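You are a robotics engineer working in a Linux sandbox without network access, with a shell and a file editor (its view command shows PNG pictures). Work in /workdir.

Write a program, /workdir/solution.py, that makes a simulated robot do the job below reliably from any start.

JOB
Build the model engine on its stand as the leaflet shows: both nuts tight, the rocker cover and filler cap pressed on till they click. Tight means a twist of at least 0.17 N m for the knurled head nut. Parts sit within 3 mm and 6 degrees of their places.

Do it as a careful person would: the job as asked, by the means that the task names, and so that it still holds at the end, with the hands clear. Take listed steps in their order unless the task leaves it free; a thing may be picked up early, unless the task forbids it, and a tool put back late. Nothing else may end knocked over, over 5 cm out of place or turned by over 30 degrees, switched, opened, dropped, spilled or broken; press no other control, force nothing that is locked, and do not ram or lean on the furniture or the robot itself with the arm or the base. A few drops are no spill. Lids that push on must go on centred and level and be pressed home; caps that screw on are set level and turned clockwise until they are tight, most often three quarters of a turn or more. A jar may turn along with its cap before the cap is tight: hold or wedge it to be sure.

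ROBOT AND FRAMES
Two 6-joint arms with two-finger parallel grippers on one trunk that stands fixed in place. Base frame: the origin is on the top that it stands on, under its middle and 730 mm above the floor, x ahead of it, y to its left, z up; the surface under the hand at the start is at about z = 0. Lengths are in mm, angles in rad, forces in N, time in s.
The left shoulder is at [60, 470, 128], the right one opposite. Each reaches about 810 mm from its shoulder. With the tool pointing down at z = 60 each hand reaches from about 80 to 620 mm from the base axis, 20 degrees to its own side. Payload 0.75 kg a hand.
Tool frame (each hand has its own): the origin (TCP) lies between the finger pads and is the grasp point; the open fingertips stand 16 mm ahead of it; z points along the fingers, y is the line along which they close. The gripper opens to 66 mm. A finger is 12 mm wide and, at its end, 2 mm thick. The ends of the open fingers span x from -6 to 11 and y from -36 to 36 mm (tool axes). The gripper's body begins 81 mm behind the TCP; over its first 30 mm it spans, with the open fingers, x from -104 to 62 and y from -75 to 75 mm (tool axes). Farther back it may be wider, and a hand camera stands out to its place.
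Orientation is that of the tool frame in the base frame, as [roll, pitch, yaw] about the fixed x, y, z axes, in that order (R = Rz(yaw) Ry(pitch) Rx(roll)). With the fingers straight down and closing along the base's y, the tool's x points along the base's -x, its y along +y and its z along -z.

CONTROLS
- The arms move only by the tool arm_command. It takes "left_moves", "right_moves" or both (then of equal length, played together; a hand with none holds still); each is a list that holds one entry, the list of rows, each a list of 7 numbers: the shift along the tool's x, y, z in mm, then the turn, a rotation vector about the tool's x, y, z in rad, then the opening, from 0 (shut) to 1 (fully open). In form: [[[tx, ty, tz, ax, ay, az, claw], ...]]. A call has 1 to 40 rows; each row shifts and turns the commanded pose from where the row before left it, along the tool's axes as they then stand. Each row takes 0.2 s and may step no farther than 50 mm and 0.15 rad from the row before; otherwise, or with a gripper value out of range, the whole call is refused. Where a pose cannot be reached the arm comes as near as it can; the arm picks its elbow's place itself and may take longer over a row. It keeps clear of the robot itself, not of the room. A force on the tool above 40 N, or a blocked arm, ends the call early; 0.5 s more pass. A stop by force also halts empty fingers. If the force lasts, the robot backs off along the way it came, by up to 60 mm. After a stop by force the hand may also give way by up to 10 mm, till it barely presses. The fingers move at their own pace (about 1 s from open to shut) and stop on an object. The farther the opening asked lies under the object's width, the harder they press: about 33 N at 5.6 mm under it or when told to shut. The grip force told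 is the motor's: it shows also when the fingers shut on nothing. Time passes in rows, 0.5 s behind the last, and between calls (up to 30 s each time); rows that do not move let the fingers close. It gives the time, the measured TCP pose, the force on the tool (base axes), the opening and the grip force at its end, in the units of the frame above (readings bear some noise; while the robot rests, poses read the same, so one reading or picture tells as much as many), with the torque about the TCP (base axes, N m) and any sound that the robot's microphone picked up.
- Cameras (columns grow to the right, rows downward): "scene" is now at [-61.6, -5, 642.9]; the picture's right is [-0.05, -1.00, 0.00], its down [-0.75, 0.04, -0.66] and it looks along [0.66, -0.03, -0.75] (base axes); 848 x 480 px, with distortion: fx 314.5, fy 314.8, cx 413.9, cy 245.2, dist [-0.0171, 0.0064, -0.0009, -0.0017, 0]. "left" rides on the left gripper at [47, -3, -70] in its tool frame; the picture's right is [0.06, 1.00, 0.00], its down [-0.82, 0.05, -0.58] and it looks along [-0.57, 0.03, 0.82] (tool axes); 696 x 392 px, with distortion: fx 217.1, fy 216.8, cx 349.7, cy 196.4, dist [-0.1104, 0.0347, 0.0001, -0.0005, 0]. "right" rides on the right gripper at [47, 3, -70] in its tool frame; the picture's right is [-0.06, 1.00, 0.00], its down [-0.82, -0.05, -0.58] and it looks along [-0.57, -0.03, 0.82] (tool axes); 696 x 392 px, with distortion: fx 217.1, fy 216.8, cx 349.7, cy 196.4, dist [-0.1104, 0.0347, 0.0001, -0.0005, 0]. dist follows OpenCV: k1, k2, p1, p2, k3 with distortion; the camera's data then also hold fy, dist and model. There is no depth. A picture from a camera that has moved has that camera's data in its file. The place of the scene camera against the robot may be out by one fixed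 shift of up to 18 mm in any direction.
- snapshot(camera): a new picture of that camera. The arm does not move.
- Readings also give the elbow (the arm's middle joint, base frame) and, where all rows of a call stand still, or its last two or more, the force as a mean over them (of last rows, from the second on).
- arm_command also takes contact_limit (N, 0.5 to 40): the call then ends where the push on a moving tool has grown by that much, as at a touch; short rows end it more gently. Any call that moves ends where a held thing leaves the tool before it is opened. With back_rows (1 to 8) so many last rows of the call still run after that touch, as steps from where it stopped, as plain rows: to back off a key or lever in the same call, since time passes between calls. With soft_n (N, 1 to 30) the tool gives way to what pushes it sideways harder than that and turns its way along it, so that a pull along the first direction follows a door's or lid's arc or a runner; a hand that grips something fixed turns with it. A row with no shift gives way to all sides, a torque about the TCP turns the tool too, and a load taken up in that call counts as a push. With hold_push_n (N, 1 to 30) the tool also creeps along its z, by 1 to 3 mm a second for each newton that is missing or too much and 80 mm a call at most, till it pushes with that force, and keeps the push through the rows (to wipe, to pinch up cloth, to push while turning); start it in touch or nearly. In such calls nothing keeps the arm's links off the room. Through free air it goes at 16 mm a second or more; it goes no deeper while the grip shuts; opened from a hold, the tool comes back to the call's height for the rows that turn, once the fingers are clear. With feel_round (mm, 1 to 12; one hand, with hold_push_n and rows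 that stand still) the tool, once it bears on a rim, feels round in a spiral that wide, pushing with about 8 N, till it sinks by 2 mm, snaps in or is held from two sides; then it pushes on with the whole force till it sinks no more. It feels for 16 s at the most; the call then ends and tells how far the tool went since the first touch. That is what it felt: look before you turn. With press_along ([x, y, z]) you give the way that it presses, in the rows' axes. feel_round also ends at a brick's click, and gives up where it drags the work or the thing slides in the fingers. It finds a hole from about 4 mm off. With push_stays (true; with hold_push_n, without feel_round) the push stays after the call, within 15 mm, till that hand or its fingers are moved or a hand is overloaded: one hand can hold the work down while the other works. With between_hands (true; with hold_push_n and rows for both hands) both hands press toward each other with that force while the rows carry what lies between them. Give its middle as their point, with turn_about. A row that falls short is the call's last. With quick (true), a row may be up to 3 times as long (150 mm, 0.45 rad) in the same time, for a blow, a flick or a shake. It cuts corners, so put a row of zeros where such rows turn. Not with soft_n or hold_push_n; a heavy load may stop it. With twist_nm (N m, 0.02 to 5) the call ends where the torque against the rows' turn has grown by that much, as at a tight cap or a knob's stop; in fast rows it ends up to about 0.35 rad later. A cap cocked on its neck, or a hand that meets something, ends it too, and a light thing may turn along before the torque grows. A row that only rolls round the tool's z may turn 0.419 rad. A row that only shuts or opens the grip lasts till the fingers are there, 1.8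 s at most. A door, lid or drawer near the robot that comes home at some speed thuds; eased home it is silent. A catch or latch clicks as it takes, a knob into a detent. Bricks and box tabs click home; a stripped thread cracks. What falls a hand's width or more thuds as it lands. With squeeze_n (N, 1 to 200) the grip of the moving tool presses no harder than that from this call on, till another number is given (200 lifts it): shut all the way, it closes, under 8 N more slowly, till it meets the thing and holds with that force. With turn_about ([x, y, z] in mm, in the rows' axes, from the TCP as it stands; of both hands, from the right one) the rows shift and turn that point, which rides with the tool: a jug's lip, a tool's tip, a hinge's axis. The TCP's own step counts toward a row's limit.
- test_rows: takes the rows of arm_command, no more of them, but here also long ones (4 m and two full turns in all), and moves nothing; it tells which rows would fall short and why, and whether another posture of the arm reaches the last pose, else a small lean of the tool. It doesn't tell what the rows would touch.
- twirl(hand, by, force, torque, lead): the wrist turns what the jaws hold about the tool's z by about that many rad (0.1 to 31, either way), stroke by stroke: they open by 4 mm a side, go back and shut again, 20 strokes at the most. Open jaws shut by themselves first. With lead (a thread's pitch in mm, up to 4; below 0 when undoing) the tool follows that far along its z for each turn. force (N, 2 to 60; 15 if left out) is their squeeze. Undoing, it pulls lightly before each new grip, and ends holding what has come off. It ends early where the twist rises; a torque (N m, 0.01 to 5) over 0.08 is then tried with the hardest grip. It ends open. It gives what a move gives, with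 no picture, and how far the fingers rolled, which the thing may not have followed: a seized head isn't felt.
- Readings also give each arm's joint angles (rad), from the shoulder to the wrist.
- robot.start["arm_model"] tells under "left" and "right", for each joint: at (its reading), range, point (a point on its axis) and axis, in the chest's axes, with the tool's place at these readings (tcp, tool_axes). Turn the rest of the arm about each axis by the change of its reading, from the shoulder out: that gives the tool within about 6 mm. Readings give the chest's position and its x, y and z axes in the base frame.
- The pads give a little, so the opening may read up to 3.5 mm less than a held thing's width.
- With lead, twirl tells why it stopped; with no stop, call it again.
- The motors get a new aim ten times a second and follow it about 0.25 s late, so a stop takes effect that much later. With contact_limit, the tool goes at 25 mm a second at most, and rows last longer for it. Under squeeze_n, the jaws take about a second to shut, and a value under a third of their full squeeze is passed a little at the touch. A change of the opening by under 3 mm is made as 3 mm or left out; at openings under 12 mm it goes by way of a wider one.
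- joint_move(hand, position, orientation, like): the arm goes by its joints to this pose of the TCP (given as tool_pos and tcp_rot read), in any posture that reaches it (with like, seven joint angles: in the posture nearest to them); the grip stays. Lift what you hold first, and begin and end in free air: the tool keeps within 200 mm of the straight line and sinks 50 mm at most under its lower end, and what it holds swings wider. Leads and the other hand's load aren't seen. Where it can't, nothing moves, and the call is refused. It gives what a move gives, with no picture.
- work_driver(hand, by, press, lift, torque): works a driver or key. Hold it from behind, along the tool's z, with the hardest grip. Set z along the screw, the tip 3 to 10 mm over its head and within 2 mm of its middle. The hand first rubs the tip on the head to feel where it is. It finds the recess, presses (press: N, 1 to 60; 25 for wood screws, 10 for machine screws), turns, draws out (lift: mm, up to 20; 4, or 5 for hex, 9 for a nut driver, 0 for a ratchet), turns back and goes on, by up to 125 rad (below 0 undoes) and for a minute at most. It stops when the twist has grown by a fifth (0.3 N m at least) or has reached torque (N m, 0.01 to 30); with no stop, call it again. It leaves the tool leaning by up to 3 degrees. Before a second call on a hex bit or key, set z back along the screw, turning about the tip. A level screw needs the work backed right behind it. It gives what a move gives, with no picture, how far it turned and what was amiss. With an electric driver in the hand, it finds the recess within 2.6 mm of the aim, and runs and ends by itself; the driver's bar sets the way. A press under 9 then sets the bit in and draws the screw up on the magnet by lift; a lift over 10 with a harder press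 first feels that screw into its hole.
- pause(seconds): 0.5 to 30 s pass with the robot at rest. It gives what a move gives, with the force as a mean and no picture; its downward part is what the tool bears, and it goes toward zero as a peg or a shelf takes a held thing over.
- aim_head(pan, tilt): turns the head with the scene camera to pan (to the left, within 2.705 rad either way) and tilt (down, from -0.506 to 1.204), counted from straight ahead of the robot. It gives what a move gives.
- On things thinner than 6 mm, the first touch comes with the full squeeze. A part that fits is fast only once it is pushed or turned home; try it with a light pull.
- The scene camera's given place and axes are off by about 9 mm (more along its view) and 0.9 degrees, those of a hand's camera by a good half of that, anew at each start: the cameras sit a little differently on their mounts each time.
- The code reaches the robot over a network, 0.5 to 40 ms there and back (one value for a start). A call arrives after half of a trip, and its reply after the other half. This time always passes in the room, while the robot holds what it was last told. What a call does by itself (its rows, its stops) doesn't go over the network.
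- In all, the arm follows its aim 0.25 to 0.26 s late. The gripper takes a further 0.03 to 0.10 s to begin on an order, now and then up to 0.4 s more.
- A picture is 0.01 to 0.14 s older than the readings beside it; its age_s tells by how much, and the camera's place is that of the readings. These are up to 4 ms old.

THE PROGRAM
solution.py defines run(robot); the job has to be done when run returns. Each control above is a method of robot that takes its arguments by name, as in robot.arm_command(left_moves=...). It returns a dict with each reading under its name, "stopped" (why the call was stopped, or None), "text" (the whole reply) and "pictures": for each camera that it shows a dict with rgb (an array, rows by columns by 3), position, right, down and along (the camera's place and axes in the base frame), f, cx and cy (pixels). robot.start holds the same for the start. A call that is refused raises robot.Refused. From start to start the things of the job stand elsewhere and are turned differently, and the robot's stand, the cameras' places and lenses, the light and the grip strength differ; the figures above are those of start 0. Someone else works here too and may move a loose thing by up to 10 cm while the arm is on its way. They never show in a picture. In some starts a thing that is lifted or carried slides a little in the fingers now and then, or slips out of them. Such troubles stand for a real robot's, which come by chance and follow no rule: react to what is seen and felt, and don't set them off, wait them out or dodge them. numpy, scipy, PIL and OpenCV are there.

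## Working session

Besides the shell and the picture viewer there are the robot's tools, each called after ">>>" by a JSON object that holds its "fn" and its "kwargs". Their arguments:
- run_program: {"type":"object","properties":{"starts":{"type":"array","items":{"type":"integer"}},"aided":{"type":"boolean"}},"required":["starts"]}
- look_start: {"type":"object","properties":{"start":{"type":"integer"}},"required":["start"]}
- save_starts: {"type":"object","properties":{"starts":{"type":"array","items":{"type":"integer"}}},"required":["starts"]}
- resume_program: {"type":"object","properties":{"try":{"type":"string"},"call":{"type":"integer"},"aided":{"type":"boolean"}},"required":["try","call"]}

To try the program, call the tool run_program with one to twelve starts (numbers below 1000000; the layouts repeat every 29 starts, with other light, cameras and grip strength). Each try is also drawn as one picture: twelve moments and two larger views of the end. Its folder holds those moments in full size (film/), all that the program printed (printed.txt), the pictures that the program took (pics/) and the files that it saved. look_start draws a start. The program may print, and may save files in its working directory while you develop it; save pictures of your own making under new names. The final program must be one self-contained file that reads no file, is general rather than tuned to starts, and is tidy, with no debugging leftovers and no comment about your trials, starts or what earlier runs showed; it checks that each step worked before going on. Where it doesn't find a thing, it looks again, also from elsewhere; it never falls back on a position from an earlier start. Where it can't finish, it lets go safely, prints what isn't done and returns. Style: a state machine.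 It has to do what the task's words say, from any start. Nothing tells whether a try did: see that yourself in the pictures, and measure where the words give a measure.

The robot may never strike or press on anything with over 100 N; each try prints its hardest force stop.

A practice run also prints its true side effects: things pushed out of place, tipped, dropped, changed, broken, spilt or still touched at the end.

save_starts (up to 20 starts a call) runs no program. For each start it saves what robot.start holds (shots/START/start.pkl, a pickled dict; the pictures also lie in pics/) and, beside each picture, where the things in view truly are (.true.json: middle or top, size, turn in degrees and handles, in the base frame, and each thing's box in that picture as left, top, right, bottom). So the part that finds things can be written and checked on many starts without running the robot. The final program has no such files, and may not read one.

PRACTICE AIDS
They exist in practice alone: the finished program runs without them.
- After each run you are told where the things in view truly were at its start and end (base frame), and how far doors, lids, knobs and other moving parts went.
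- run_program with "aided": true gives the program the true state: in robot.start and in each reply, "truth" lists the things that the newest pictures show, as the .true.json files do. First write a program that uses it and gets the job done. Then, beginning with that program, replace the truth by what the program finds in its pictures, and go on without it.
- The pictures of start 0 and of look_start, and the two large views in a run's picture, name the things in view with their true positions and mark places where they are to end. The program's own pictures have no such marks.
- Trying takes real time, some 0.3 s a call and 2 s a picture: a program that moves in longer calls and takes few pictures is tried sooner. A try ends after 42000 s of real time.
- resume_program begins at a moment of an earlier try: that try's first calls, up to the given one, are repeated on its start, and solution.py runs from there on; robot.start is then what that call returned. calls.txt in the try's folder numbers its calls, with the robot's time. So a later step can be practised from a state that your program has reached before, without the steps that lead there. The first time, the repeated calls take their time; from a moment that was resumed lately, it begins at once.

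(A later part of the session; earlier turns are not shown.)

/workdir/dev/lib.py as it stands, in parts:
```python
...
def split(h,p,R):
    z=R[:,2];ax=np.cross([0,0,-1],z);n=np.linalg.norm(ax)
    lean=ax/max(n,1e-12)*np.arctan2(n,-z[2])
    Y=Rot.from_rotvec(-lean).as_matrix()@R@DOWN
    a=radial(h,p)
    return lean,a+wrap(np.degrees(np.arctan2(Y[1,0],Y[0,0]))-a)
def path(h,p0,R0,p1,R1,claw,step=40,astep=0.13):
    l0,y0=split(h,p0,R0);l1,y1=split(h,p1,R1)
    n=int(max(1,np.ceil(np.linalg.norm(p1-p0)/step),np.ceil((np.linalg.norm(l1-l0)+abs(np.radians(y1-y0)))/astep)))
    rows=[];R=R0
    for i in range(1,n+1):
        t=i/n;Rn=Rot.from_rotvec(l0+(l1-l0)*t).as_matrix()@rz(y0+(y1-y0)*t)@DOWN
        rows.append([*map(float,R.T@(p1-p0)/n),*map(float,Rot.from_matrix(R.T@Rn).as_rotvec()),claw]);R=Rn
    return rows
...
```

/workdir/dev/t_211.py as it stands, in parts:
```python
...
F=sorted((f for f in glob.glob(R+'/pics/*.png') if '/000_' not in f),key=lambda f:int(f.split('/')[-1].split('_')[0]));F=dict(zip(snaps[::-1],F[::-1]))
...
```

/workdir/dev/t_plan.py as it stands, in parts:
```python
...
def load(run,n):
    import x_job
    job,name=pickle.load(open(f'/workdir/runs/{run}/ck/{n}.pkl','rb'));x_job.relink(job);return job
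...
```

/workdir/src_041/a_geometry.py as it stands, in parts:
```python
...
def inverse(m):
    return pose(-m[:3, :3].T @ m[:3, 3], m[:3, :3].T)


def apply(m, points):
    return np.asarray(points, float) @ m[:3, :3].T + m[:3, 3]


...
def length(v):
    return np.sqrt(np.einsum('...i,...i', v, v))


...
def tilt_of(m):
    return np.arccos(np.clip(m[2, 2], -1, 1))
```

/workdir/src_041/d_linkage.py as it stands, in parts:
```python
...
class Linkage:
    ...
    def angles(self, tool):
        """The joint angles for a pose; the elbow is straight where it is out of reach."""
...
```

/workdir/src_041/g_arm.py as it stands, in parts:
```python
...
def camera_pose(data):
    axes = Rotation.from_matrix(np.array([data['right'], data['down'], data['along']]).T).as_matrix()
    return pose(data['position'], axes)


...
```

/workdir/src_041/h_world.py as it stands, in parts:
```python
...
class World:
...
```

```bash
cd /workdir && ls runs | awk -F_ '{print $1}' | uniq -c | tail -14 | tr '\n' ' '; for d in runs/04[12]_*; do [ -f $d/log.txt ] || continue; echo "$d"; awk '/INSERT gasket/{f=1} /CHOOSE head/{f=0} f' $d/log.txt | grep -E "look|align|thread|rim|seated" | sed -e 's/ \+/ /g' -e 's/gasket:[0-9]*,/g/' -e 's/ look//' | tr '\n' '|' | cut -c1-900; echo; done 2>/dev/null | head -60
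```

```text
      2 036       2 037       2 038       4 039       8 040      12 041      12 042      12 043       1 044       1 045       1 046       1 047       1 048       1 049 runs/041_start121
 [484] l g0.81,0.6 cover:95,0.93,0.4| [485] s stand:42,0.78,0.7 head:152,0.80,0.1 cover:63,0.93,0.5| [487] l g0.83,0.2 diator:22,0.86,0.0 cover:98,0.82,0.3| [489] l g0.81,0.3 stand:22,0.75,0.2 diator:47,0.85,2.1 block:66,0.74,2.5| [491] l g0.78,0.2 stand:22,0.69,0.2 block:22,0.98,0.5 cover:95,0.61,1.0| [494] l g0.84,0.1 cover:99,0.92,0.2| [495] s stand:29,0.75,0.3 head:250,0.84,0.1 cover:59,0.97,0.5| [497] l g0.81,0.1 cover:96,0.92,0.2| align [0. 0. 0.] [ 0.3 -0.1 0. ] 0.2 5.9| [501] l g0.83,0.3 stand:24,0.78,0.1 cover:98,0.92,0.9| thread 11.4 0.0 [ 0.5 -1.2 0. ]| [502] l g0.82,0.1 stand:25,0.76,0.1 cover:98,0.92,0.2| rim 0.9 [ 0.6 -1.2 0. ] -> 0.6 [ 0.7 -1.1 0. ] 0.2| [505] l g0.81,0.4 stand:25,0.67,0.2 cover:96,0.94,0.6| [507] l g0.82,0.2 cover:97,0.93,0.3| align [-0.5 0.2 0. ] [-0.1 0.3 -0. ] 0.4 5.9| [511] l g0.83,0.1 stand:27,0.71,0.3 cover:101,0.93,0.1| thread 5.2 0.4 [-0.4 0.3 -0.

runs/041_start124
 [569] l g0.70,0.2| [570] s stand:243,0.80,1.2 diator:93,0.89,0.3 block:220,0.71,0.9 head:302,0.84,0.1 cover:114,0.91,0.3| [572] l g0.75,0.3| [574] l g0.72,0.2 block:75,0.66,0.3| [576] l g0.75,0.2 block:46,0.82,0.7| [579] l g0.74,0.2| [580] s g0.74,0.4 stand:218,0.80,0.4 diator:93,0.89,0.2 block:197,0.63,0.6 head:302,0.83,0.2 cover:114,0.91,0.3| [582] l g0.76,0.5| align [0. 0. 0.] [-0.3 -0.3 0. ] 0.1 6.5| [588] l g0.83,0.3| thread 4.2 0.1 [-1.2 0.6 0. ]| [590] l g0.83,2.9| thread -0.5 0.5 [-1.2 0.3 0. ]| [592] l g0.88,1.1 stand:18,0.81,0.3| thread -9.6 0.3 [-0.6 -1.1 0. ]| [594] l g0.86,1.6 stand:24,0.79,0.5| thread -15.9 0.5 [-0.4 -1.3 0. ]| [597] l stand:73,0.68,0.5 g0.73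,1.4| seated True [-0.2 -0.2 1.8 0.1 0.3 -0. ]| seated True [-0.2 -0.2 1.8 0.1 0.3 -0. ]|

runs/041_start125
 [525] l g0.80,0.3| [526] s stand:247,0.80,0.4 diator:93,0.80,0.5 block:162,0.79,1.1 head:302,0.83,0.1 cover:120,0.90,0.3| [528] l g0.82,0.1| [530] l g0.73,0.2 block:32,0.93,1.0| [532] l g0.83,0.2 block:50,0.86,0.8| [535] l g0.81,0.1| [536] s g0.77,0.5 stand:228,0.81,0.3 diator:93,0.81,0.4 block:110,0.73,0.7 head:302,0.83,0.1 cover:120,0.91,0.3| [538] l g0.80,0.7| align [0. 0. 0.] [2.4 0.9 0. ] 0.5 5.9| [540] l g0.79,0.3| align [0. 0. 0.] [0.2 0. 0. ] -0.0 6.9| [545] l g0.85,0.2| thread 2.0 0.0 [-0.6 0.1 -0. ]| [547] l g0.86,1.6| thread -2.6 1.0 [-0.4 0.1 -0. ]| [549] l g0.89,1.1| thread -8.1 1.6 [-0.2 0.2 -0. ]| [551] l g0.89,1.5 stand:15,0.76,0.2| thread -14.8 2.5 [-0.1 0.3 -0. ]| [554] l stand:70,0.58,0.6 g0.92,1.3| seated True [-0.2 -0.2 1.1 -0. 0.1 -0.1]| seated True [-0.2 -0.2 1.1 -0. 0.1 -0.1]|

runs/041_start127
 [478] l g0.78,0.3| [479] s stand:240,0.76,1.1 diator:93,0.61,0.5 block:208,0.65,0.3 head:300,0.82,0.2 cover:120,0.78,0.5| [481] l g0.76,0.2| [483] l g0.82,1.0 block:30,0.97,0.5| [485] l g0.75,0.3 block:24,0.96,0.1| [488] l g0.77,0.5| [489] s g0.80,0.7 stand:228,0.76,0.2 diator:91,0.62,0.3 block:167,0.60,0.3 head:300,0.82,0.1 cover:120,0.78,0.4| [491] l g0.77,0.2| align [0. 0. 0.] [0.5 0.8 0. ] 0.3 6.2| [493] l g0.80,0.1| align [0. 0. 0.] [0.8 0.1 0. ] 0.2 3.9| [496] l g0.82,0.5| thread 2.9 0.3 [0.1 0.5 0. ]| [498] l g0.83,2.1| thread -2.6 1.6 [0.2 1. 0. ]| [500] l g0.87,2.4| thread -7.3 3.4 [ 0.1 -0.1 0. ]| [503] l g0.82,2.5| thread -7.1 2.3 [ 0.3 -0.3 0. ]| [505] l g0.83,2.2 stand:14,0.65,3.2| thread -11.3 3.3 [ 0.7 -1.7 0. ]| [508] l g0.79,0.7 stand:20,0.68,0.5| thread -13.4 1.0 [ 0. -0.8 0. ]| [511] l stand:51,0.56,0.5 g0.88,0.9| seated True [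 0.1 -0.2 1.5 -0.1 0.1 -0.2]| seated True

runs/041_start131
 [412] l g0.82,0.1| [413] s stand:237,0.73,0.5 diator:93,0.80,0.6 block:124,0.71,0.1 head:302,0.84,0.1 cover:120,0.86,0.5| [415] l g0.83,0.2| [417] l g0.74,0.5 block:28,0.96,0.4| [419] l g0.80,0.4 block:46,0.91,2.0| [422] l g0.82,0.4| [423] s g0.72,0.7 stand:222,0.71,0.3 diator:93,0.81,0.7 block:109,0.64,0.2 head:302,0.82,0.1 cover:120,0.85,0.3| [427] l g0.82,0.3| align [0. 0. 0.] [2.5 1.7 0. ] 0.1 6.2| [429] l g0.83,0.1| align [0. 0. 0.] [-0. 0.5 -0. ] 0.0 4.6| [433] l g0.85,2.6| thread 4.7 1.8 [0.2 0.8 0. ]| [435] l g0.90,1.9| thread 0.7 0.3 [ 0.3 -0.4 0. ]| [437] l g0.88,0.4| thread -4.0 0.4 [0.3 0.3 0. ]| [439] l g0.92,0.6 stand:14,0.76,0.7| thread -10.1 0.1 [-0.7 0.4 -0. ]| [442] l stand:73,0.51,0.7 g0.88,0.8| seated True [ 0. -0.2 1. 0. 0.1 -0.1]| seated True [ 0. -0.2 1. 0. 0.1 -0.1]|

runs/041_start139
 [411] l g0.85,0.5| [412] s stand:191,0.83,1.3 diator:93,0.40,0.9! block:128,0.77,0.7 head:302,0.84,0.2 cover:120,0.82,0.5| [416] l g0.86,0.3| [418] l g0.89,0.4| [420] l g0.84,0.2 stand:22,0.72,0.3 block:85,0.68,0.7| [423] l g0.88,0.2| [424] s g0.61,1.0 stand:186,0.83,0.3 diator:93,0.43,0.4! block:97,0.83,0.5 head:302,0.84,0.1 cover:120,0.82,0.4| [426] l g0.89,0.2| align [0. 0. 0.] [ 0.2 -0.5 0. ] -0.2 6.3| [430] l g0.90,0.3 diator:36,0.92,0.6| thread 2.7 0.2 [ 0.3 0.2 -0. ]| [432] l g0.92,0.3 stand:60,0.64,0.4 diator:39,0.93,0.5| thread -5.0 0.2 [-0.4 0.2 0. ]| [434] l g0.91,0.2 stand:61,0.72,0.2 diator:58,0.89,1.1| thread -10.4 0.2 [ 0.1 -0.8 0. ]| [437] l stand:112,0.74,0.5 g0.74,1.0 diator:69,0.93,0.7| seated True [ 0.1 -0.2 2.6 0. 0.1 -0. ]| seated True [ 0.1 -0.2 2.6 0. 0.1 -0. ]|

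runs/041_start141
 [469] l g0.79,0.5 cover:107,0.87,0.3| [470] s stand:223,0.83,1.0 diator:93,0.86,0.5 block:185,0.86,0.3 head:303,0.84,0.2 cover:120,0.89,0.4| [472] l g0.80,0.3 cover:106,0.87,0.3| [474] l g0.76,0.3 block:68,0.75,0.5 cover:36,0.96,0.5| [476] l g0.77,0.6 block:54,0.84,1.2 cover:120,0.90,0.8| [479] l g0.81,0.5 cover:120,0.82,0.2| [480] s g0.72,0.4 stand:205,0.83,0.5 diator:93,0.84,0.3 block:153,0.73,0.5 head:303,0.83,0.1 cover:120,0.89,0.3| [482] l g0.81,0.8 cover:120,0.87,0.2| align [0. 0. 0.] [ 0.7 -0.5 -0. ] 0.1 6.2| [484] l g0.83,0.2 cover:120,0.85,0.4| align [0. 0. 0.] [ 0.5 1.3 -0. ] -0.3 4.9| [486] l g0.83,0.1 cover:120,0.83,0.3| align [0. 0. 0.] [ 0.4 0.2 -0. ] 0.0 6.3| [491] l g0.87,0.5 cover:120,0.84,0.2| thread -1.4 0.0 [-1.3 0.4 0. ]| [493] l g0.90,0.5 cover:120,0.83,0.2| thread -7.0 0.1 [-1.2 0.1 0. ]| [495] l g0.90,0.4 cover:120,0.84,0.4| thread -12.5 0.0 [-0.8 -0.8 0. ]| [498

runs/041_start143
 [673] l g0.77,0.4| [674] s stand:235,0.73,1.1 diator:93,0.76,0.7 block:185,0.79,0.3 head:302,0.83,0.0 cover:120,0.89,0.1| [676] l g0.77,0.1| [678] l g0.72,0.2 block:45,0.88,0.6| [680] l g0.76,0.3 block:62,0.78,0.5| [683] l g0.80,0.2| [684] s g0.77,0.2 stand:197,0.70,0.5 diator:93,0.78,0.4 block:159,0.66,0.4 head:302,0.82,0.1 cover:120,0.89,0.1| [686] l g0.82,0.4| align [0. 0. 0.] [2.6 2.4 0. ] 0.5 4.5| [688] l g0.82,0.3| align [0. 0. 0.] [ 1.8 0.9 -0. ] 0.3 4.0| [690] l g0.82,0.1| align [0. 0. 0.] [0.1 1.1 0. ] 0.1 5.9| [692] l g0.82,0.2| align [0. 0. 0.] [-0.1 0.9 0. ] -0.0 5.2| [697] l g0.82,1.3| thread 4.7 0.7 [-1.1 0.5 0. ]| [699] l g0.83,0.6| thread 3.8 0.9 [-1. -0.5 0. ]| [701] l g0.84,1.5| thread 3.8 0.3 [-0.8 0.4 0. ]| [703] l g0.84,0.8| thread 2.8 0.4 [-0.8 0.2 0. ]| [705] l g0.83,1.1| thread 3.0 0.6 [-0.2 -0.1 0. ]| [707] l g0.87,1.3| thread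 1.2 0.3 [-0.6 0.8 0. ]| [709] l g0.

runs/041_start146
 [563] l g0.81,0.6 cover:101,0.79,0.3| [564] s stand:247,0.77,0.9 diator:87,0.81,0.9 block:154,0.77,1.2 head:302,0.83,0.2 cover:120,0.87,0.6| [566] l g0.81,0.2 cover:99,0.81,0.3| [568] l g0.77,0.3 block:53,0.83,1.3 cover:27,0.95,1.8| [570] l g0.77,0.5 block:44,0.87,0.7 cover:120,0.86,2.1| [573] l g0.82,0.2 cover:113,0.82,0.2| [574] s g0.79,0.3 stand:224,0.78,0.6 diator:80,0.86,0.8 block:112,0.72,0.6 head:302,0.83,0.2 cover:120,0.87,0.4| [576] l g0.83,0.1 cover:112,0.81,0.2| align [0. 0. 0.] [ 1.6 -0.3 0. ] 0.4 6.9| [578] l g0.82,0.1 cover:111,0.82,0.2| align [0. 0. 0.] [ 1.2 -1.1 0. ] 0.1 6.9| [580] l g0.82,0.6 cover:114,0.83,0.2| align [0. 0. 0.] [1.4 0.2 0. ] 0.1 4.4| [582] l g0.83,0.4 cover:112,0.83,0.3| align [0. 0. 0.] [ 0.9 -0.4 0. ] 0.1 10.1| [588] l g0.85,2.6 cover:113,0.85,0.3| thread 4.4 0.2 [-0.5 -0. -0. ]| [590] l g0.88,0.7 cover:114,0.86,0.3| thread 0.3 0.3 [-0.7 -0. -0. ]| 

runs/041_start149
 [440] l g0.77,0.3| [441] s stand:217,0.71,0.5 diator:93,0.85,0.3 block:248,0.70,0.3 head:302,0.83,0.1 cover:120,0.76,0.5| [443] l g0.77,0.4| [445] l g0.78,0.2 stand:20,0.77,0.2 block:87,0.69,1.1| [447] l g0.77,0.3 block:72,0.70,0.5| [450] l g0.78,0.4| [451] s g0.74,0.7 stand:188,0.69,0.4 diator:93,0.84,0.2 block:197,0.62,0.4 head:302,0.83,0.1 cover:120,0.76,0.5| [453] l g0.81,0.1| align [0. 0. 0.] [ 0. -0.7 0. ] -0.1 5.7| [457] l g0.81,0.3| thread 3.6 0.3 [-0.5 -1.1 0. ]| [459] l g0.85,0.3| thread -0.9 0.6 [-0.3 -0. -0. ]| [461] l g0.86,1.8 stand:17,0.71,0.8| thread -8.1 2.4 [-0.1 -1.5 0. ]| [463] l g0.89,0.8 stand:23,0.67,1.2| thread -12.9 2.6 [-0.4 -1.2 0. ]| [466] l stand:92,0.66,0.7 g0.91,1.7| seated True [-0.2 -0.5 1.3 -0.1 0.2 -0. ]| seated True [-0.2 -0.5 1.3 -0.1 0.2 -0. ]|

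runs/041_start155
 [543] l g0.75,0.3| [544] s stand:193,0.79,0.8 diator:88,0.78,0.6 block:223,0.78,0.2 head:302,0.82,0.1 cover:120,0.67,0.5| [546] l g0.76,0.1| [548] l g0.75,0.2 block:65,0.77,1.4| [552] l g0.79,0.4 block:66,0.74,0.5| [555] l g0.82,0.2| [556] s g0.81,0.7 stand:173,0.78,0.4 diator:88,0.79,0.4 block:199,0.62,0.2 head:302,0.82,0.1 cover:120,0.69,0.4| [558] l g0.81,0.3| align [0. 0. 0.] [ 0.4 1.4 -0. ] 0.2 1.5| [560] l g0.83,0.3| align [0. 0. 0.] [-0. 0.8 -0. ] -0.2 4.9| [562] l g0.82,0.3| align [0. 0. 0.] [1.3 0.4 0. ] 0.3 9.0| [564] l g0.82,0.3| align [0. 0. 0.] [-1.5 -0.3 -0. ] 0.0 3.4| [566] l g0.81,0.1| align [0. 0. 0.] [-1.2 -1.4 -0. ] -0.2 7.7| [568] l g0.82,0.2| align [0. 0. 0.] [0.8 1.1 0. ] 0.3 4.1| [572] l g0.82,0.6| thread 5.7 0.6 [0.5 0.1 0. ]| [574] l g0.81,1.3 diator:28,0.83,1.2| thread 0.5 0.3 [ 0.4 -0.8 0. ]| [576] l g0.86,4.3 stand:14,0.65,0.3 diator:35,0.76,1.9| thread -4.9 

runs/041_start161
 [454] l g0.81,0.3| [455] s stand:248,0.80,0.6 diator:92,0.86,0.1 block:187,0.93,0.6 head:302,0.85,0.1 cover:120,0.81,0.5| [457] l g0.79,0.2| [459] l g0.77,0.1 block:68,0.77,0.7| [461] l g0.77,0.2 block:61,0.84,0.9| [464] l g0.84,0.3| [465] s g0.67,0.2 stand:240,0.80,0.2 diator:92,0.86,0.1 block:141,0.84,0.5 head:302,0.85,0.1 cover:120,0.82,0.4| [467] l g0.84,0.4| align [0. 0. 0.] [-0. 0.5 0. ] 0.1 4.3| [471] l g0.90,2.6| thread -3.7 2.9 [-0.6 -0. 0. ]| [474] l g0.92,1.2 stand:16,0.60,0.9| thread -7.6 0.4 [-0.2 -1.9 -0. ]| [476] l g0.89,2.2 stand:24,0.73,0.3| thread -15.4 2.1 [-0.2 -1.2 -0. ]| [479] l stand:70,0.56,0.3 g0.84,0.5| seated True [ 0. -0.1 1.6 -0. 0.1 -0.1]| seated True [ 0. -0.1 1.6 -0. 0.1 -0.1]|

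runs/042_start148

runs/042_start152

runs/042_start153

runs/042_start158

runs/042_start159
 [804] l stand:68,0.56,0.5 g0.89,0.7 block:131,0.77,1.6| seated True [ 0.2 0.2 -1.4 -0. 0.5 -0.1]| [806] l stand:68,0.49,0.5 g0.86,0.5 block:123,0.76,0.7| seated True [ 0.2 0.2 -1.3 -0.1 0.6 -0.2]| seated True [ 0.2 0.2 -1.3 -0.1 0.6 -0.2]|

runs/042_start160
 [776] s board:317,0.96,0.8 stand:271,0.74,0.3 diator:92,0.75,0.4 block:208,0.82,0.4 head:302,0.85,0.5 cover:120,0.84,0.3| [778] l board:69,0.97,0.2 stand:68,0.73,1.7 diator:29,0.79,2.9| [780] l board:68,0.92,0.9 stand:57,0.62,1.4 diator:30,0.93,3.0| [782] l board:43,0.98,1.2 stand:110,0.78,1.7 diator:83,0.82,1.7 block:51,0.72,0.6| [784] l board:99,0.96,0.9 stand:141,0.66,1.4 diator:109,0.63,1.8 block:64,0.67,1.5| [786] l board:30,0.97,0.3 stand:52,0.57,1.3 diator:15,0.99,2.7 block:30,0.88,2.1| [788] l board:77,0.54,0.8 stand:119,0.75,3.3 diator:42,0.85,3.6| [790] l board:29,0.95,0.3 stand:71,0.62,1.4| [792] l board:38,0.97,0.9 stand:158,0.70,1.0 diator:116,0.76,1.6 block:212,0.81,1.1| [794] l board:93,0.78,0.9 stand:142,0.80,3.4 diator:70,0.76,2.4| [796] l board:32,0.98,0.4 stand:81,0.53,1.0 diator:23,0.62,1.5 block:16,0.79,2.5| [798] l board:43,0.98,1.0 stand:172,0.75,0.9 diator:113,0.

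runs/042_start163
 [907] r g0.68,7.4| [909] r g0.87,3.6| [911] r g0.89,3.3| [914] r g0.90,2.2| [916] r g0.89,0.4| [918] r g0.85,0.3| [919] s stand:302,0.83,0.1 diator:56,0.00,0.0! block:109,0.69,0.5 head:163,0.70,0.4 cover:120,0.86,0.5| [921] r g0.87,0.2| [923] r g0.84,0.3 block:66,0.72,2.8 head:190,0.75,2.2| [925] r g0.83,0.4 block:54,0.82,2.0| [928] r g0.89,0.2| [929] s g0.77,0.5 stand:283,0.83,0.2 diator:56,0.00,0.0! block:66,0.66,0.6 head:86,0.42,0.1! cover:120,0.86,0.3| [931] r g0.87,0.1| align [0. 0. 0.] [-0.1 -1.1 0. ] -0.1 3.6| [933] r g0.87,0.3| align [0. 0. 0.] [-0.9 0.5 -0. ] 0.2 4.6| [935] r g0.86,0.2| align [0. 0. 0.] [ 1.7 -0.4 0. ] 0.0 5.8| [937] r g0.87,0.2| align [0. 0. 0.] [ 0.8 -0.5 0. ] -0.1 4.2| [940] r g0.91,1.5| thread 5.3 0.9 [-0.5 -0.7 0. ]| [942] r g0.92,0.6| thread 0.5 0.6 [-0.2 -0.4 0. ]| [944] r g0.92,1.0 head:187,0.70,1.6| thread -6.1 0.1 [-1.2 0.2 -0. ]| [946] r g0.93,0.4 st

runs/042_start165
 [963] l g0.86,1.3 stand:153,0.58,0.7 block:225,0.51,0.5| [965] l g0.84,0.9 stand:158,0.61,0.5 block:143,0.42,0.8!| [967] l g0.81,0.7 stand:143,0.59,0.5 block:85,0.52,0.4| [970] l g0.78,2.1 stand:82,0.67,1.1 block:33,0.95,0.3| [972] l g0.78,0.6 stand:103,0.57,0.8 block:183,0.54,0.5| [974] l g0.75,0.3| [975] s stand:271,0.83,0.2 diator:56,0.00,0.0! block:147,0.62,0.3 head:302,0.78,0.4 cover:120,0.76,0.3| [977] l g0.74,0.2| [979] l g0.68,0.3 stand:25,0.55,0.0 block:24,0.80,0.4| [981] l g0.76,0.2 stand:18,0.62,0.2 block:81,0.74,2.9| [984] l g0.76,0.1| [985] s g0.76,0.9 stand:248,0.87,0.2 diator:56,0.00,0.0! block:112,0.54,0.4 head:302,0.79,0.2 cover:120,0.81,0.2| [987] l g0.78,0.3| align [0. 0. 0.] [-0.8 0.7 -0. ] -0.0 6.6| [989] l g0.78,0.1| align [0. 0. 0.] [-1.2 1. -0. ] -0.1 4.4| [991] l g0.78,0.2| align [0. 0. 0.] [1.4 0.4 0. ] 0.0 6.8| [993] l g0.78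,0.0| align [0. 0. 0.] [ 0.1 -0.3 -0

runs/042_start167
 [903] l g0.79,7.7 stand:58,0.73,0.9 block:19,0.96,0.6| [905] l g0.83,0.7 stand:51,0.67,2.0| [907] l g0.84,0.4 stand:47,0.62,1.2|

runs/042_start168
```

```bash
cd /workdir && cat src/d_linkage.py; sed -n 1,175p src/j_plan.py
```

```text
from c_kit import *
# ----------------------------------------------------------------------------
# Arm kinematics
# ----------------------------------------------------------------------------

FLANGE = rot(-90 * DEG * Y) @ DOWN


class Linkage:
    """Waist, shoulder, elbow and a roll-pitch-roll wrist; all angles are zero with the arm straight up."""

    def __init__(self, model, chest):
        points = np.array(model['point']) + chest
        self.shoulder = points[1]
        self.links = length(np.diff([points[1], points[3], points[5], model['tcp'] + chest], axis=0))

    def chain(self, q):
        """The tool's pose, and a point on each joint's axis with that axis."""
        waist = rot(q[0] * Z)
        fore = waist @ rot((q[1] + q[2] - np.pi / 2) * Y)
        rolled = fore @ rot(q[3] * X)
        hand = rolled @ rot(q[4] * Y) @ rot(q[5] * X)
        elbow = self.shoulder + self.links[0] * waist @ (np.sin(q[1]), 0, np.cos(q[1]))
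        wrist = elbow + self.links[1] * fore[:, 0]
        tool = pose(wrist + self.links[2] * hand[:, 0], hand @ FLANGE)
        return (tool, np.array([self.shoulder, self.shoulder, elbow, wrist, wrist, wrist]),
                np.array([Z, waist[:, 1], waist[:, 1], fore[:, 0], rolled[:, 1], hand[:, 0]]))

    def tool(self, q):
        return self.chain(q)[0]

    def jacobian(self, q):
        """The tool's twist in its own frame for a turn of each joint."""
        tool, points, axes = self.chain(q)
        return np.hstack([cross(axes, tool[:3, 3] - points) @ tool[:3, :3], axes @ tool[:3, :3]]).T

    def levers(self, q):
        """The hand's lever for gravity about each joint, in units of the forearm's length."""
        tool, points, axes = self.chain(q)
        return (cross(apply(tool, -110 * Z) - points, -Z) * axes).sum(1) / self.links[1]

    def angles(self, tool):
        """The joint angles for a pose; the elbow is straight where it is out of reach."""
        upper, fore, hand = self.links
        wrist = apply(tool, -hand * Z) - self.shoulder
        elbow = np.arccos(np.clip((wrist @ wrist - upper ** 2 - fore ** 2) / (2 * upper * fore), -1, 1))
        shoulder = (np.arctan2(length(wrist[:2]), wrist[2])
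                    - np.arctan2(fore * np.sin(elbow), upper + fore * np.cos(elbow)))
        m = (rot(bearing(wrist) * Z) @ rot((shoulder + elbow - np.pi / 2) * Y)).T @ tool[:3, :3] @ FLANGE.T
        return np.array([bearing(wrist), shoulder, elbow, np.arctan2(m[1, 0], -m[2, 0]),
                         np.arccos(np.clip(m[0, 0], -1, 1)), np.arctan2(m[0, 1], m[0, 2])])
from i_finding import *
# ----------------------------------------------------------------------------
# Room for the hand, and ways through the air
# ----------------------------------------------------------------------------

PARKED = {'left': pose((270, 380, 230), DOWN), 'right': pose((300, -400, 230), DOWN)}


class Relief:
    """The height of everything on the table, in cells of 1 mm, widened by several margins."""

    CORNER, CELLS = np.array([-100.0, -700.0]), (850, 1400)
    MARGINS = (1, 3, 7, 14)
    CLUTTER, MAST = lattice((250, 400), (-700, 700), [150]), 55 * ring(12) + 700 * Z

    def __init__(self, world, *without, reserved=()):
        board = [lattice(*np.outer(BOARD_HALF, (-1, 1)), [BOARD_TOP]), self.CLUTTER] + FIXTURES.pieces()
        pieces = [apply(world.board.world, corners) for corners in board] + ROBOT.pieces() + [self.MAST, *reserved]
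        pieces += [apply(part.world, corners) for part in {world.stand, world.leaflet, *world.present()} - {*without}
                   for corners in part.kind.shape.pieces() if not (part.mounted and part.name == 'gasket')]
        heights = np.zeros(self.CELLS, np.int16)
        for corners in sorted(pieces, key=lambda corners: corners[:, 2].max()):
            hull = cv2.convexHull((corners[:, 1::-1] - self.CORNER[::-1]).round().astype(np.int32))
            cv2.fillConvexPoly(heights, hull, round(corners[:, 2].max()))
        self.maps = [cv2.dilate(heights, cv2.getStructuringElement(cv2.MORPH_ELLIPSE, (2 * m + 1,) * 2))
                     for m in self.MARGINS]

    def cells(self, points):
        cells = np.clip((points[..., :2] - self.CORNER + 0.5).astype(int), 0, np.array(self.CELLS) - 1)
        return cells[..., 0], cells[..., 1]

    def room(self, points, shyness=1.0):
        """The widest margin that the points keep; shyness is the share of it that they need below them too."""
        cells = self.cells(points)
        for margin, heights in zip(self.MARGINS[::-1], self.maps[::-1]):
            if (points[..., 2] - shyness * margin > heights[cells] - 0.6).all():
                return margin
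        return 0

    def clearance(self, points):
        """How far points lie from the nearest thing that stands on the board or the table."""
        bare = self.maps[0] < BOARD_TOP + 3
        return cv2.distanceTransform(bare.astype(np.uint8), cv2.DIST_L2, 5)[self.cells(points)]


def awkwardness(arm, relief, tool, rise, points):
    """A cost for working at a pose and coming to it from above; infinite where that can't be done."""
    if tool[2, 2] > -0.6 or abs(tool[2, 1]) > 0.35:
        return np.inf
    strain = arm.strain(pose(rise * Z) @ tool)
    if strain > 1:
        return np.inf
    strain = max(strain, arm.strain(tool))
    room = relief.room(apply(tool, points) + 3 * Z, np.clip((TIP - points[:, 2] - 8) / 40, 0, 1))
    if strain > 1 or not room:
        return np.inf
    return 2 * strain ** 2 + 3 / room + 0.1 * abs(arm.tool.motors_for(tool)[5]) + 3 * abs(tool[2, 1])


def lifted(arm, tool, height=0):
    """The pose raised to a height, and drawn in towards the shoulder as far as it takes to reach it."""
    tool = pose(max(height - tool[2, 3], 0) * Z) @ tool
    wrist = apply(tool, -arm.linkage.links[2] * Z) - arm.linkage.shoulder
    beyond = length(wrist[:2]) - np.sqrt(max((arm.WRIST_REACH - 0.5) ** 2 - wrist[2] ** 2, 0))
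    return pose(-max(beyond, 0) * unit(wrist * (1, 1, 0))) @ tool


def air_way(arm, relief, goal, points):
    """Motor angles that go up as far as needed, across and down to the goal."""
    here, best = arm.tool.world, None
    lowest = min(here[2, 3], goal[2, 3], 300)
    if length((goal - here)[:2, 3]) > 40:
        lowest = max(lowest, 80 - (points @ here[2, :3]).min())
    for height in np.arange(lowest, 330, 25):
        up, over = lifted(arm, here, height), lifted(arm, goal, height)
        shares = np.linspace(0, 1, 6)
        rise = [arm.tool.motors_for(blend(here, up, s)) for s in shares]
        fall = [arm.tool.motors_for(blend(over, goal, s)) for s in shares]
        way = np.vstack([rise[:-1], np.linspace(rise[-1], fall[0], 50), fall[1:]])
        tools = np.array([arm.tool.world_at(q) for q in way])
        rooms = [relief.room(apply(tool, points)) for tool in tools[5:-5]]
        cost = np.mean(1 / (np.array(rooms) + 0.01)) + height / 5000
        if best is None or cost < best[0]:
            best = cost, way, tools
        if min(rooms) == relief.MARGINS[-1]:
            break
    _, way, tools = best
    steps = np.array([twist_of(inverse(a) @ b) for a, b in zip(tools, tools[1:])])
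    rows = np.r_[0, np.cumsum(np.maximum(length(steps[:, :3]) / 40, length(steps[:, 3:]) / 0.13) + 1e-6)]
    ticks = np.arange(int(rows[-1]) + 3)
    ticks = np.cumsum(np.minimum(np.minimum(ticks + 1, ticks[::-1] + 0.4), 2.4))
    return np.array([np.interp(ticks / ticks[-1] * rows[-1], rows, q) for q in way.T]).T


def fly(world, arm, goal):
    """Takes a hand, with what it holds, through the air to a pose."""
    held = next((part for part in world.present() if part.parent is arm.tool), None)
    points = hand_points(round(max(arm.width, arm.opening)))
    if held:
        points = np.vstack([points, apply(held.local, held.kind.shape.filling(10))])
    arm.follow(air_way(arm, Relief(world, held), goal, points), 1)


def park(world, but=None):
    for arm in world.arms:
        if arm is not but and length((arm.tool.world - PARKED[arm.side])[:3, 3]) > 45:
            fly(world, arm, PARKED[arm.side])


def viewpoint(world, place, lowest=85, unlike=(), subject=None):
    """An arm and a pose from which its camera sees a place from close by, and not from where it was seen before."""
    options, relief = [], Relief(world)
    screens = [(part.kind.shape, inverse(part.world)) for part in world.present()
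               if part is not subject and length(part.middle - place) < 160]
    around = place + 12 * ring(6)
    for arm in world.arms:
        for turn, lean, height in lattice((0, -50, 50, -100, 100, -140, 140), (0, 20, 35), lowest + np.r_[0, 30, 80]):
            axes = rot(bearing(place - arm.linkage.shoulder) * Z) @ rot(-lean * DEG * Y) @ rot(turn * DEG * Z) @ DOWN
            tool = lifted(arm, pose(place + height * Z - axes @ (-0.15 * height, 0, height) * (1, 1, 0), axes))
            eye = (tool @ arm.camera.local)[:3, 3]
            cost = awkwardness(arm, relief, tool, 0, hand_points(WIDEST) + 15 * Z) + length(eye - place) / 50
            cost += lean / 60 + length((tool - arm.tool.world)[:3, 3]) / 700 + abs(turn) / 300
            cost += sum(3 * shape.hides(apply(into, around), apply(into, eye), 0).mean() for shape, into in screens)
            cost += sum(5 * max(0.7 - length(unit(eye - place) - unit(old - place)), 0) for old in unlike)
            options.append((cost, arm, tool))
    options.sort(key=lambda option: option[0])
    return next(((arm, tool) for cost, arm, tool in options if cost < np.inf and arm.may_go(tool)), (None, None))


def visit(world, place, *focus, **how):
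    """Looks at a place with a hand's camera; gives nothing where none can get there."""
    arm, tool = viewpoint(world, place, **how)
    if arm:
        park(world, arm)
        arm.opening = WIDEST
        fly(world, arm, tool)
        return world.look(arm, *focus)


# ----------------------------------------------------------------------------
# Planning how to take a part and where to put it
# ----------------------------------------------------------------------------


@dataclass(eq=False)
class Grasp:
    tool: np.ndarray    # the tool's pose in the part's frame
    cost: float


def grasps_of(kind, leans):
    """The hand leans about the line of closing; beyond 30 degrees it takes a part by the very tips."""
    grasps = []
    for lean in np.multiply(leans, DEG):
        depth = (kind.pinch - kind.lowest - 5 * abs(np.sin(lean))) / np.cos(lean) if abs(lean) < 31 * DEG else 5.0
        tool = pose(kind.pinch * Z, DOWN @ rot(lean * Y)) @ pose((-2.5, 0, depth - TIP))
        grasps.append(Grasp(tool, 3 * abs(lean)))
    return grasps


def opening_for(kind):
    return min(kind.width + (10 if kind.name == 'head' else 14), WIDEST)


@dataclass
class Move:
    """A part's way from one pose to another in one grip."""
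    cost: float = np.inf
    part: Part = None
    arm: Arm = None
    grasp: Grasp = None
    start: np.ndarray = None
    goal: np.ndarray = None
    mounts: bool = False
```

```bash
cd /workdir && sed -n 175,360p src/j_plan.py
```

```text
def cheapest(moves):
    return min([Move(), *moves], key=lambda move: move.cost)


class Planner:
    def __init__(self, world, part, seat=None):
        self.world, self.part, self.kind, self.seat = world, part, part.kind, seat
        self.relief = Relief(world, part)
        self.grasps = grasps_of(part.kind, (0, 10, -10, 20, -20, 30, -30) + (40, -40) * (part.kind.ways == 2))

    def easiest(self, arm, grasp, choices, opening, rise):
        """Of some poses of the part, each with a cost of its own, the easiest in a grasp."""
        best = np.inf, None
        for cost, place in choices:
            if cost + 0.25 < best[0]:
                cost += awkwardness(arm, self.relief, place @ grasp.tool, rise, hand_points(opening))
                if cost < best[0] and arm.may_go(place @ grasp.tool):
                    best = cost, place
        return best

    def takings(self, start, grasps):
        """The ways to pick the part up from a pose."""
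        if self.kind.ways == ROUND and abs(start[2, 2]) < 0.99:
            start = start @ spin(bearing(start[2]))
        choices = [(0, start @ turn) for turn in self.kind.alike]
        for arm, grasp in product(self.world.arms, grasps):
            cost, place = self.easiest(arm, grasp, choices, opening_for(self.kind), 40)
            if cost < np.inf:
                yield Move(cost, self.part, arm, grasp, place)

    @cached_property
    def mountings(self):
        kind = self.kind
        choices = [(0, self.seat @ pose(kind.rest * Z) @ turn) for turn in kind.alike]
        return {(arm, grasp): self.easiest(arm, grasp, choices, kind.width + 7, kind.depth - kind.rest + 13)
                for arm, grasp in product(self.world.arms, self.grasps)}

    def direct(self, start):
        moves = []
        for move in self.takings(start, self.grasps):
            cost, goal = self.mountings[move.arm, move.grasp]
            moves.append(replace(move, cost=move.cost + cost + move.grasp.cost, goal=goal, mounts=True))
        return cheapest(moves)

    def free_places(self, reserved):
        places, relief = apply(self.world.board.world, BOARD_GRID), Relief(self.world, self.part, reserved=reserved)
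        to_edge = (BOARD_HALF - np.abs(BOARD_GRID[:, :2])).min(1)
        room, chosen = np.minimum(relief.clearance(places), to_edge + 10) - self.kind.size, []
        while len(chosen) < 8 and room.max() > (28 if len(chosen) > 3 else 8):
            chosen.append(places[room.argmax()])
            room[length(places - chosen[-1]) < 75] = 0
        return chosen

    def resting(self, place, tilt):
        """The part's poses at a place, with a tilt, for all headings."""
        axes = rot(tilt * Y)
        tilted = pose(-(self.kind.shape.corners @ axes.T)[:, 2].min() * Z - axes[0, 2] * self.kind.pinch * X, axes)
        return [pose(place) @ spin(heading * DEG) @ tilted for heading in range(0, 360, 15)]

    def set_down(self, takings, choices):
        choices, best = sorted(choices, key=lambda choice: choice[0]), Move()
        for move in takings:
            if move.cost < best.cost:
                cost, goal = self.easiest(move.arm, move.grasp, choices, opening_for(self.kind), 40)
                if goal is not None:
                    cost += sum(4 * (1 + (end @ move.grasp.tool)[2, 2]) for end in (move.start, goal))
                    best = cheapest([best, replace(move, cost=move.cost + cost, goal=goal)])
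        return best

    def detour(self, *reserved):
        """A move that stands the part up where it can be mounted from, or else lays it where it can be stood up."""
        kind, places = self.kind, self.free_places(reserved)
        round_grasps = grasps_of(kind, np.arange(-180, 180, 7.5))
        takings = list(self.takings(self.part.world, round_grasps if kind.ways == ROUND else self.grasps))
        foot = length(kind.shape.corners[kind.shape.corners[:, 2] < 1, :2]).min()
        slack = min(0.35 * np.arctan2(foot, kind.height / 2), 15 * DEG)
        upright = []
        for place in places:
            onward = self.direct(pose(place) @ spin(bearing(self.seat[:3, 0]))).cost
            for share in (0, 0.5, -0.5, 1, -1) if kind.ways == ROUND else [0]:
                upright += [(onward + 1.5 * abs(share) + length(place - self.part.middle) / 600, goal)
                            for goal in self.resting(place, share * slack)]
        move = self.set_down(takings, upright)
        if move.cost < 9 or kind.ways != ROUND:
            return move
        halfway = grasps_of(kind, (45, -45))
        lying = [(2 * cheapest(self.takings(goal, halfway)).cost, goal) for place in places
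                 for goal in self.resting(place, 90 * DEG)]
        laid = self.set_down(takings, lying + [(cost, goal @ spin(np.pi)) for cost, goal in lying])
        return cheapest([move, replace(laid, cost=laid.cost + 6)])

    def next_move(self):
        if tilt_of(self.part.world) < 7 * DEG:
            move = self.direct(self.part.world)
            if move.cost < 6 or self.kind.has_holder:
                return move
            return cheapest([move, self.detour()])
        return self.detour()


FINGERTIP = np.array([2.5, WIDEST / 2 + 2, TIP])


def piston_push(world, mouth):
    """An arm, its axes and the fingertip with which it can go down a bore."""
    relief, options = Relief(world), []
    for arm, side, lean, heading in product(world.arms, (-1, 1), (0, 12, -12), range(0, 360, 15)):
        tip, axes = FINGERTIP * (1, side, 1), mouth[:3, :3] @ rot(heading * DEG * Z) @ DOWN @ rot(lean * DEG * Y)
        tool = pose(mouth[:3, 3] - axes @ tip, axes)
        travel = twist_of(inverse(arm.tool.world) @ tool)
        cost = awkwardness(arm, relief, pose(5 * Z) @ tool, 25, hand_points(WIDEST)) + abs(lean) / 10
        options.append((cost + length(travel[:3]) / 400 + length(travel[3:]) / 8, arm, axes, tip))
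    cost, arm, axes, tip = min(options, key=lambda option: option[0])
    return arm if cost < np.inf else None, axes, tip


def over_nut(seat, roll):
    """The tool's pose for turning a nut, with the fingertips about as high as the valve gear."""
    return seat @ pose((6 + TIP) * Z) @ spin(roll) @ pose(NIL, DOWN)


def outward(arm, seat):
    return bearing(seat[:3, 3] - arm.linkage.shoulder) - bearing(seat[:3, 0])


def turning_strain(arm, seat):
    return arm.strain(pose(10 * Z) @ over_nut(seat, outward(arm, seat)))


class StandPlanner:
    """Plans a small shift of the stand, where the large parts and the nuts could not be reached on it otherwise."""

    SHIFTS, TURNS = np.vstack([r * ring(24) for r in (20, 30, 42, 60, 80)]), (0, 12, -12, 24, -24, 36, -36)
    BULK, SUPPORTS = STAND.shape.filling(10), np.vstack([0.9 * STAND.shape.corners[:8:2], NIL])

    def __init__(self, world):
        self.world, self.start, self.needs = world, world.stand.world, []
        self.small = [part for part in world.present() if part.kind.ways == ROUND]
        self.relief = Relief(world, world.stand, *self.small)
        for part in world.present():
            if part.kind.host == 'stand' and part.kind.ways != ROUND:
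                planner, over = Planner(world, part), pose(part.kind.seats[0]) @ pose((part.kind.depth + 15) * Z)
                self.needs.append([(move.arm, over @ turn @ move.grasp.tool) for turn in part.kind.alike
                                   for move in planner.takings(part.world, planner.grasps)])

    def strain(self, place):
        nuts = [min(turning_strain(arm, place @ pose((x, 0, HEAD_TOP))) for arm in self.world.arms) for x in STUDS]
        return max(nuts + [min(arm.strain(place @ tool) for arm, tool in need) for need in self.needs if need])

    def stays_level(self, place):
        """Neither its feet nor its middle may come up to the board's edge, from either side."""
        before, after = (np.array([self.world.edge_near(point)[1] for point in apply(end, self.SUPPORTS)])
                         for end in (self.start, place))
        return (after * np.sign(before) > np.minimum(np.abs(before), (12, 12, 12, 12, 40)) - 1).all()

    def swept(self, place):
        return np.vstack([apply(blend(self.start, place, share), self.BULK) for share in (0.5, 1)])

    def in_the_way(self, place):
        swept = self.swept(place)[:, None, :2]
        return [part for part in self.small if length(part.middle - place[:3, 3]) < 200
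                and length(swept - apply(part.world, part.kind.shape.corners)[:, :2]).min() < 9]

    def next_move(self, bearable):
        """The shift, or first the move of a small part that is in its way; none while the strain is bearable."""
        world, now, choices = self.world, self.strain(self.start), []
        if now < bearable:
            return Move()
        for shift, turn in product(self.SHIFTS, self.TURNS):
            goal = pose(self.start[:3, 3] + shift, rot(turn * DEG * Z) @ self.start[:3, :3])
            room = self.stays_level(goal) and self.relief.room(self.swept(goal) + 6 * Z, 0)
            if room >= 7 and (after := self.strain(goal)) < min(now - 0.1, 0.9):
                choices.append((4 * after ** 2 + length(shift) / 40 + abs(turn) / 25 + 7 / room
                                + 3 * (len(self.in_the_way(goal)) + (length(shift) > 45) + (abs(turn) > 25)), goal))
        planner = Planner(world, world.stand)
        planner.relief = Relief(world)
        takings = list(planner.takings(self.start, planner.grasps))
        planner.relief = self.relief
        move = planner.set_down(takings, choices)
        if move.arm and (obstacles := self.in_the_way(move.goal)):
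            return Planner(world, obstacles[0], move.goal @ pose(STUD_TOP * Z)).detour(self.swept(move.goal))
        return move
```

```bash
cd /workdir && cat >> dev/t_211.py <<'E'
print(arm.linkage.links,arm.linkage.links[:2].sum())
for n in [n for n in sorted(F) if 564<=n<=626 and 'left' in F[n]]:
    t=camera_pose(json.load(open(F[n][:-3]+'json')))@inverse(arm.mount);q=arm.linkage.angles(t)
    print(n,t[:3,3],'stretch %.1f'%length(apply(t,-arm.linkage.links[2]*Z)-arm.linkage.shoulder),np.round(q,2).tolist(),'lean %.1f'%(180-tilt_of(t)/DEG))
E
OMP_NUM_THREADS=1 python3 dev/t_211.py 2>&1 | tail -27
```

```text
[305.9 299.9 199.8] 605.8454643246066
564 [391.5 166.2  31.1] stretch 419.1 [-0.61, 0.56, 1.61, -0.41, 0.82, 1.18] lean 20.1
566 [391.3 165.6  67.3] stretch 427.3 [-0.61, 0.49, 1.58, -0.38, 0.91, 1.13] lean 20.3
568 [361.3 -44.1 169.8] stretch 589.7 [-0.97, 0.94, 0.46, -0.2, 1.47, 0.56] lean 19.1
571 [364.2 -46.1 170.7] stretch 589.9 [-0.97, 0.94, 0.46, -0.2, 1.46, 0.55] lean 19.7
573 [306.7 -43.9 164.7] stretch 559.7 [-1.06, 0.77, 0.79, -0.18, 1.3, 0.5] lean 19.3
575 [404.9 -31.7 160.8] stretch 600.7 [-0.9, 1.06, 0.26, -0.22, 1.56, 0.61] lean 19.2
578 [361.1 -45.9 154.2] stretch 584.3 [-0.98, 0.93, 0.54, -0.2, 1.41, 0.57] lean 19.2
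581 [363.7 -43.6 148. ] stretch 580.1 [-0.97, 0.91, 0.58, -0.21, 1.37, 0.57] lean 19.7
583 [363.9 -44.  148.1] stretch 580.4 [-0.97, 0.92, 0.58, -0.21, 1.37, 0.58] lean 19.8
585 [361.7 -45.2 147.5] stretch 581.0 [-0.97, 0.92, 0.58, -0.2, 1.38, 0.58] lean 19.4
591 [360.5 -44.2 136. ] stretch 571.7 [-0.97, 0.89, 0.68, -0.21, 1.29, 0.62] lean 20.5
592 [360.5 -44.1 136. ] stretch 571.7 [-0.97, 0.89, 0.68, -0.21, 1.29, 0.62] lean 20.5
595 [362.2 -45.6 151.1] stretch 598.6 [-0.99, 1.05, 0.31, -0.15, 1.59, 0.54] lean 14.3
597 [358.8 -36.7 171.6] stretch 600.5 [-0.99, 1.03, 0.27, -0.14, 1.66, 0.52] lean 13.1
602 [358.1 -36.1 168.2] stretch 600.6 [-0.99, 1.04, 0.26, -0.13, 1.67, 0.52] lean 12.4
604 [307.2 -46.9 164.2] stretch 584.7 [-1.08, 0.9, 0.53, -0.12, 1.53, 0.45] lean 12.2
606 [391.7 -14.  165.9] stretch 601.2 [-0.92, 1.05, 0.25, -0.15, 1.68, 0.58] lean 12.4
609 [360.  -45.8 156.7] stretch 604.6 [-1.0, 1.13, 0.13, -0.13, 1.71, 0.5] lean 12.4
612 [364.8 -42.1 146. ] stretch 604.9 [-0.99, 1.15, 0.11, -0.13, 1.72, 0.5] lean 11.3
614 [364.7 -42.6 146. ] stretch 605.5 [-0.99, 1.18, 0.07, -0.12, 1.75, 0.5] lean 10.9
616 [362.3 -42.2 145.5] stretch 605.4 [-1.0, 1.17, 0.08, -0.12, 1.75, 0.5] lean 10.5
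618 [361.8 -36.5 144.1] stretch 605.5 [-1.0, 1.18, 0.07, -0.11, 1.78, 0.5] lean 8.8
620 [356.2 -32.7 130.2] stretch 605.3 [-1.0, 1.19, 0.09, -0.12, 1.8, 0.51] lean 7.6
622 [359.5 -35.6 130.7] stretch 605.3 [-0.99, 1.19, 0.09, -0.14, 1.78, 0.5] lean 8.9
623 [359.5 -35.6 130.7] stretch 605.3 [-0.99, 1.19, 0.09, -0.14, 1.78, 0.5] lean 8.9
626 [359.1 -35.2 114.1] stretch 604.7 [-0.98, 1.2, 0.12, -0.15, 1.77, 0.51] lean 9.1
```

```bash
cd /workdir && cat > dev/poses.py <<'E'
# poses.py RUN [a-b] : tool poses at the hand pictures of a run (without a range: only those near a limit)
import sys,json,glob,pickle
sys.path[:0]=['/workdir/dev','/workdir/src']
from m_job import *
np.set_printoptions(suppress=True,precision=1,linewidth=200)
R='/workdir/runs/'+sys.argv[1]
L=[l.split() for l in open(R+'/calls.txt')];snaps=[int(l[0]) for l in L if l[-1]=='snapshot']
F=sorted((f for f in glob.glob(R+'/pics/*.png') if '/000_' not in f),key=lambda f:int(f.split('/')[-1].split('_')[0]));F=dict(zip(snaps[::-1],F[::-1]))
class Fake: start=pickle.load(open('/workdir/shots/5000/start.pkl','rb'))
World.check_mount=lambda *a:0;w=World(Fake());A={a.side:a for a in w.arms}
rg=[int(x) for x in sys.argv[2].split('-')] if sys.argv[2:] else None
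for n in sorted(F):
    side=F[n].split('_')[-1][:-4]
    if side=='scene' or (rg and not rg[0]<=n<=rg[1]): continue
    arm=A[side];t=camera_pose(json.load(open(F[n][:-3]+'json')))@inverse(arm.mount);q=arm.linkage.angles(t);s=length(apply(t,-arm.linkage.links[2]*Z)-arm.linkage.shoulder)
    if rg or s>602.5 or q[4]>2.15: print(n,side[0],t[:3,3],'stretch %.1f'%s,np.round(q,2).tolist(),'lean %.1f'%(180-tilt_of(t)/DEG))
E
for d in runs/043_*; do echo $d $(python3 dev/poses.py $(basename $d) | awk '{printf "%s ",$1}'); done; cat runs/043_start202/printed.txt runs/043_start210/printed.txt; grep -n pause runs/043_start202/calls.txt runs/043_start210/calls.txt
```

```text
runs/043_start200
runs/043_start201
runs/043_start202 74 76 78 82 84 86 88 90 164 168 172 192 194 259 267 269 271 273 275 279 287 289 308 310 312 323 337 346 356 358 360 362 364 373 375 383 399 406 771
runs/043_start203
runs/043_start204
runs/043_start205
runs/043_start206 154
runs/043_start207
runs/043_start208 471
runs/043_start209
runs/043_start210 688
runs/043_start211 609 612 614 616 618 620 622 623 626 629
Setback: the radiator would not go onto its seat
Setback: the radiator would not go onto its seat
Setback: the arm fell short
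The engine is built.
Setback: the arm fell short
Setback: the arm fell short
Setback: stopped in row 6 (left hand): the held thing left the tool; the commanded pose is now the measured one
The engine is built.
runs/043_start202/calls.txt:189:189 234.3 s pause
runs/043_start202/calls.txt:305:305 334.7 s pause
runs/043_start202/calls.txt:351:351 377.3 s pause
runs/043_start210/calls.txt:177:177 191.2 s pause
runs/043_start210/calls.txt:268:268 218.4 s pause
runs/043_start210/calls.txt:409:409 305.2 s pause
```

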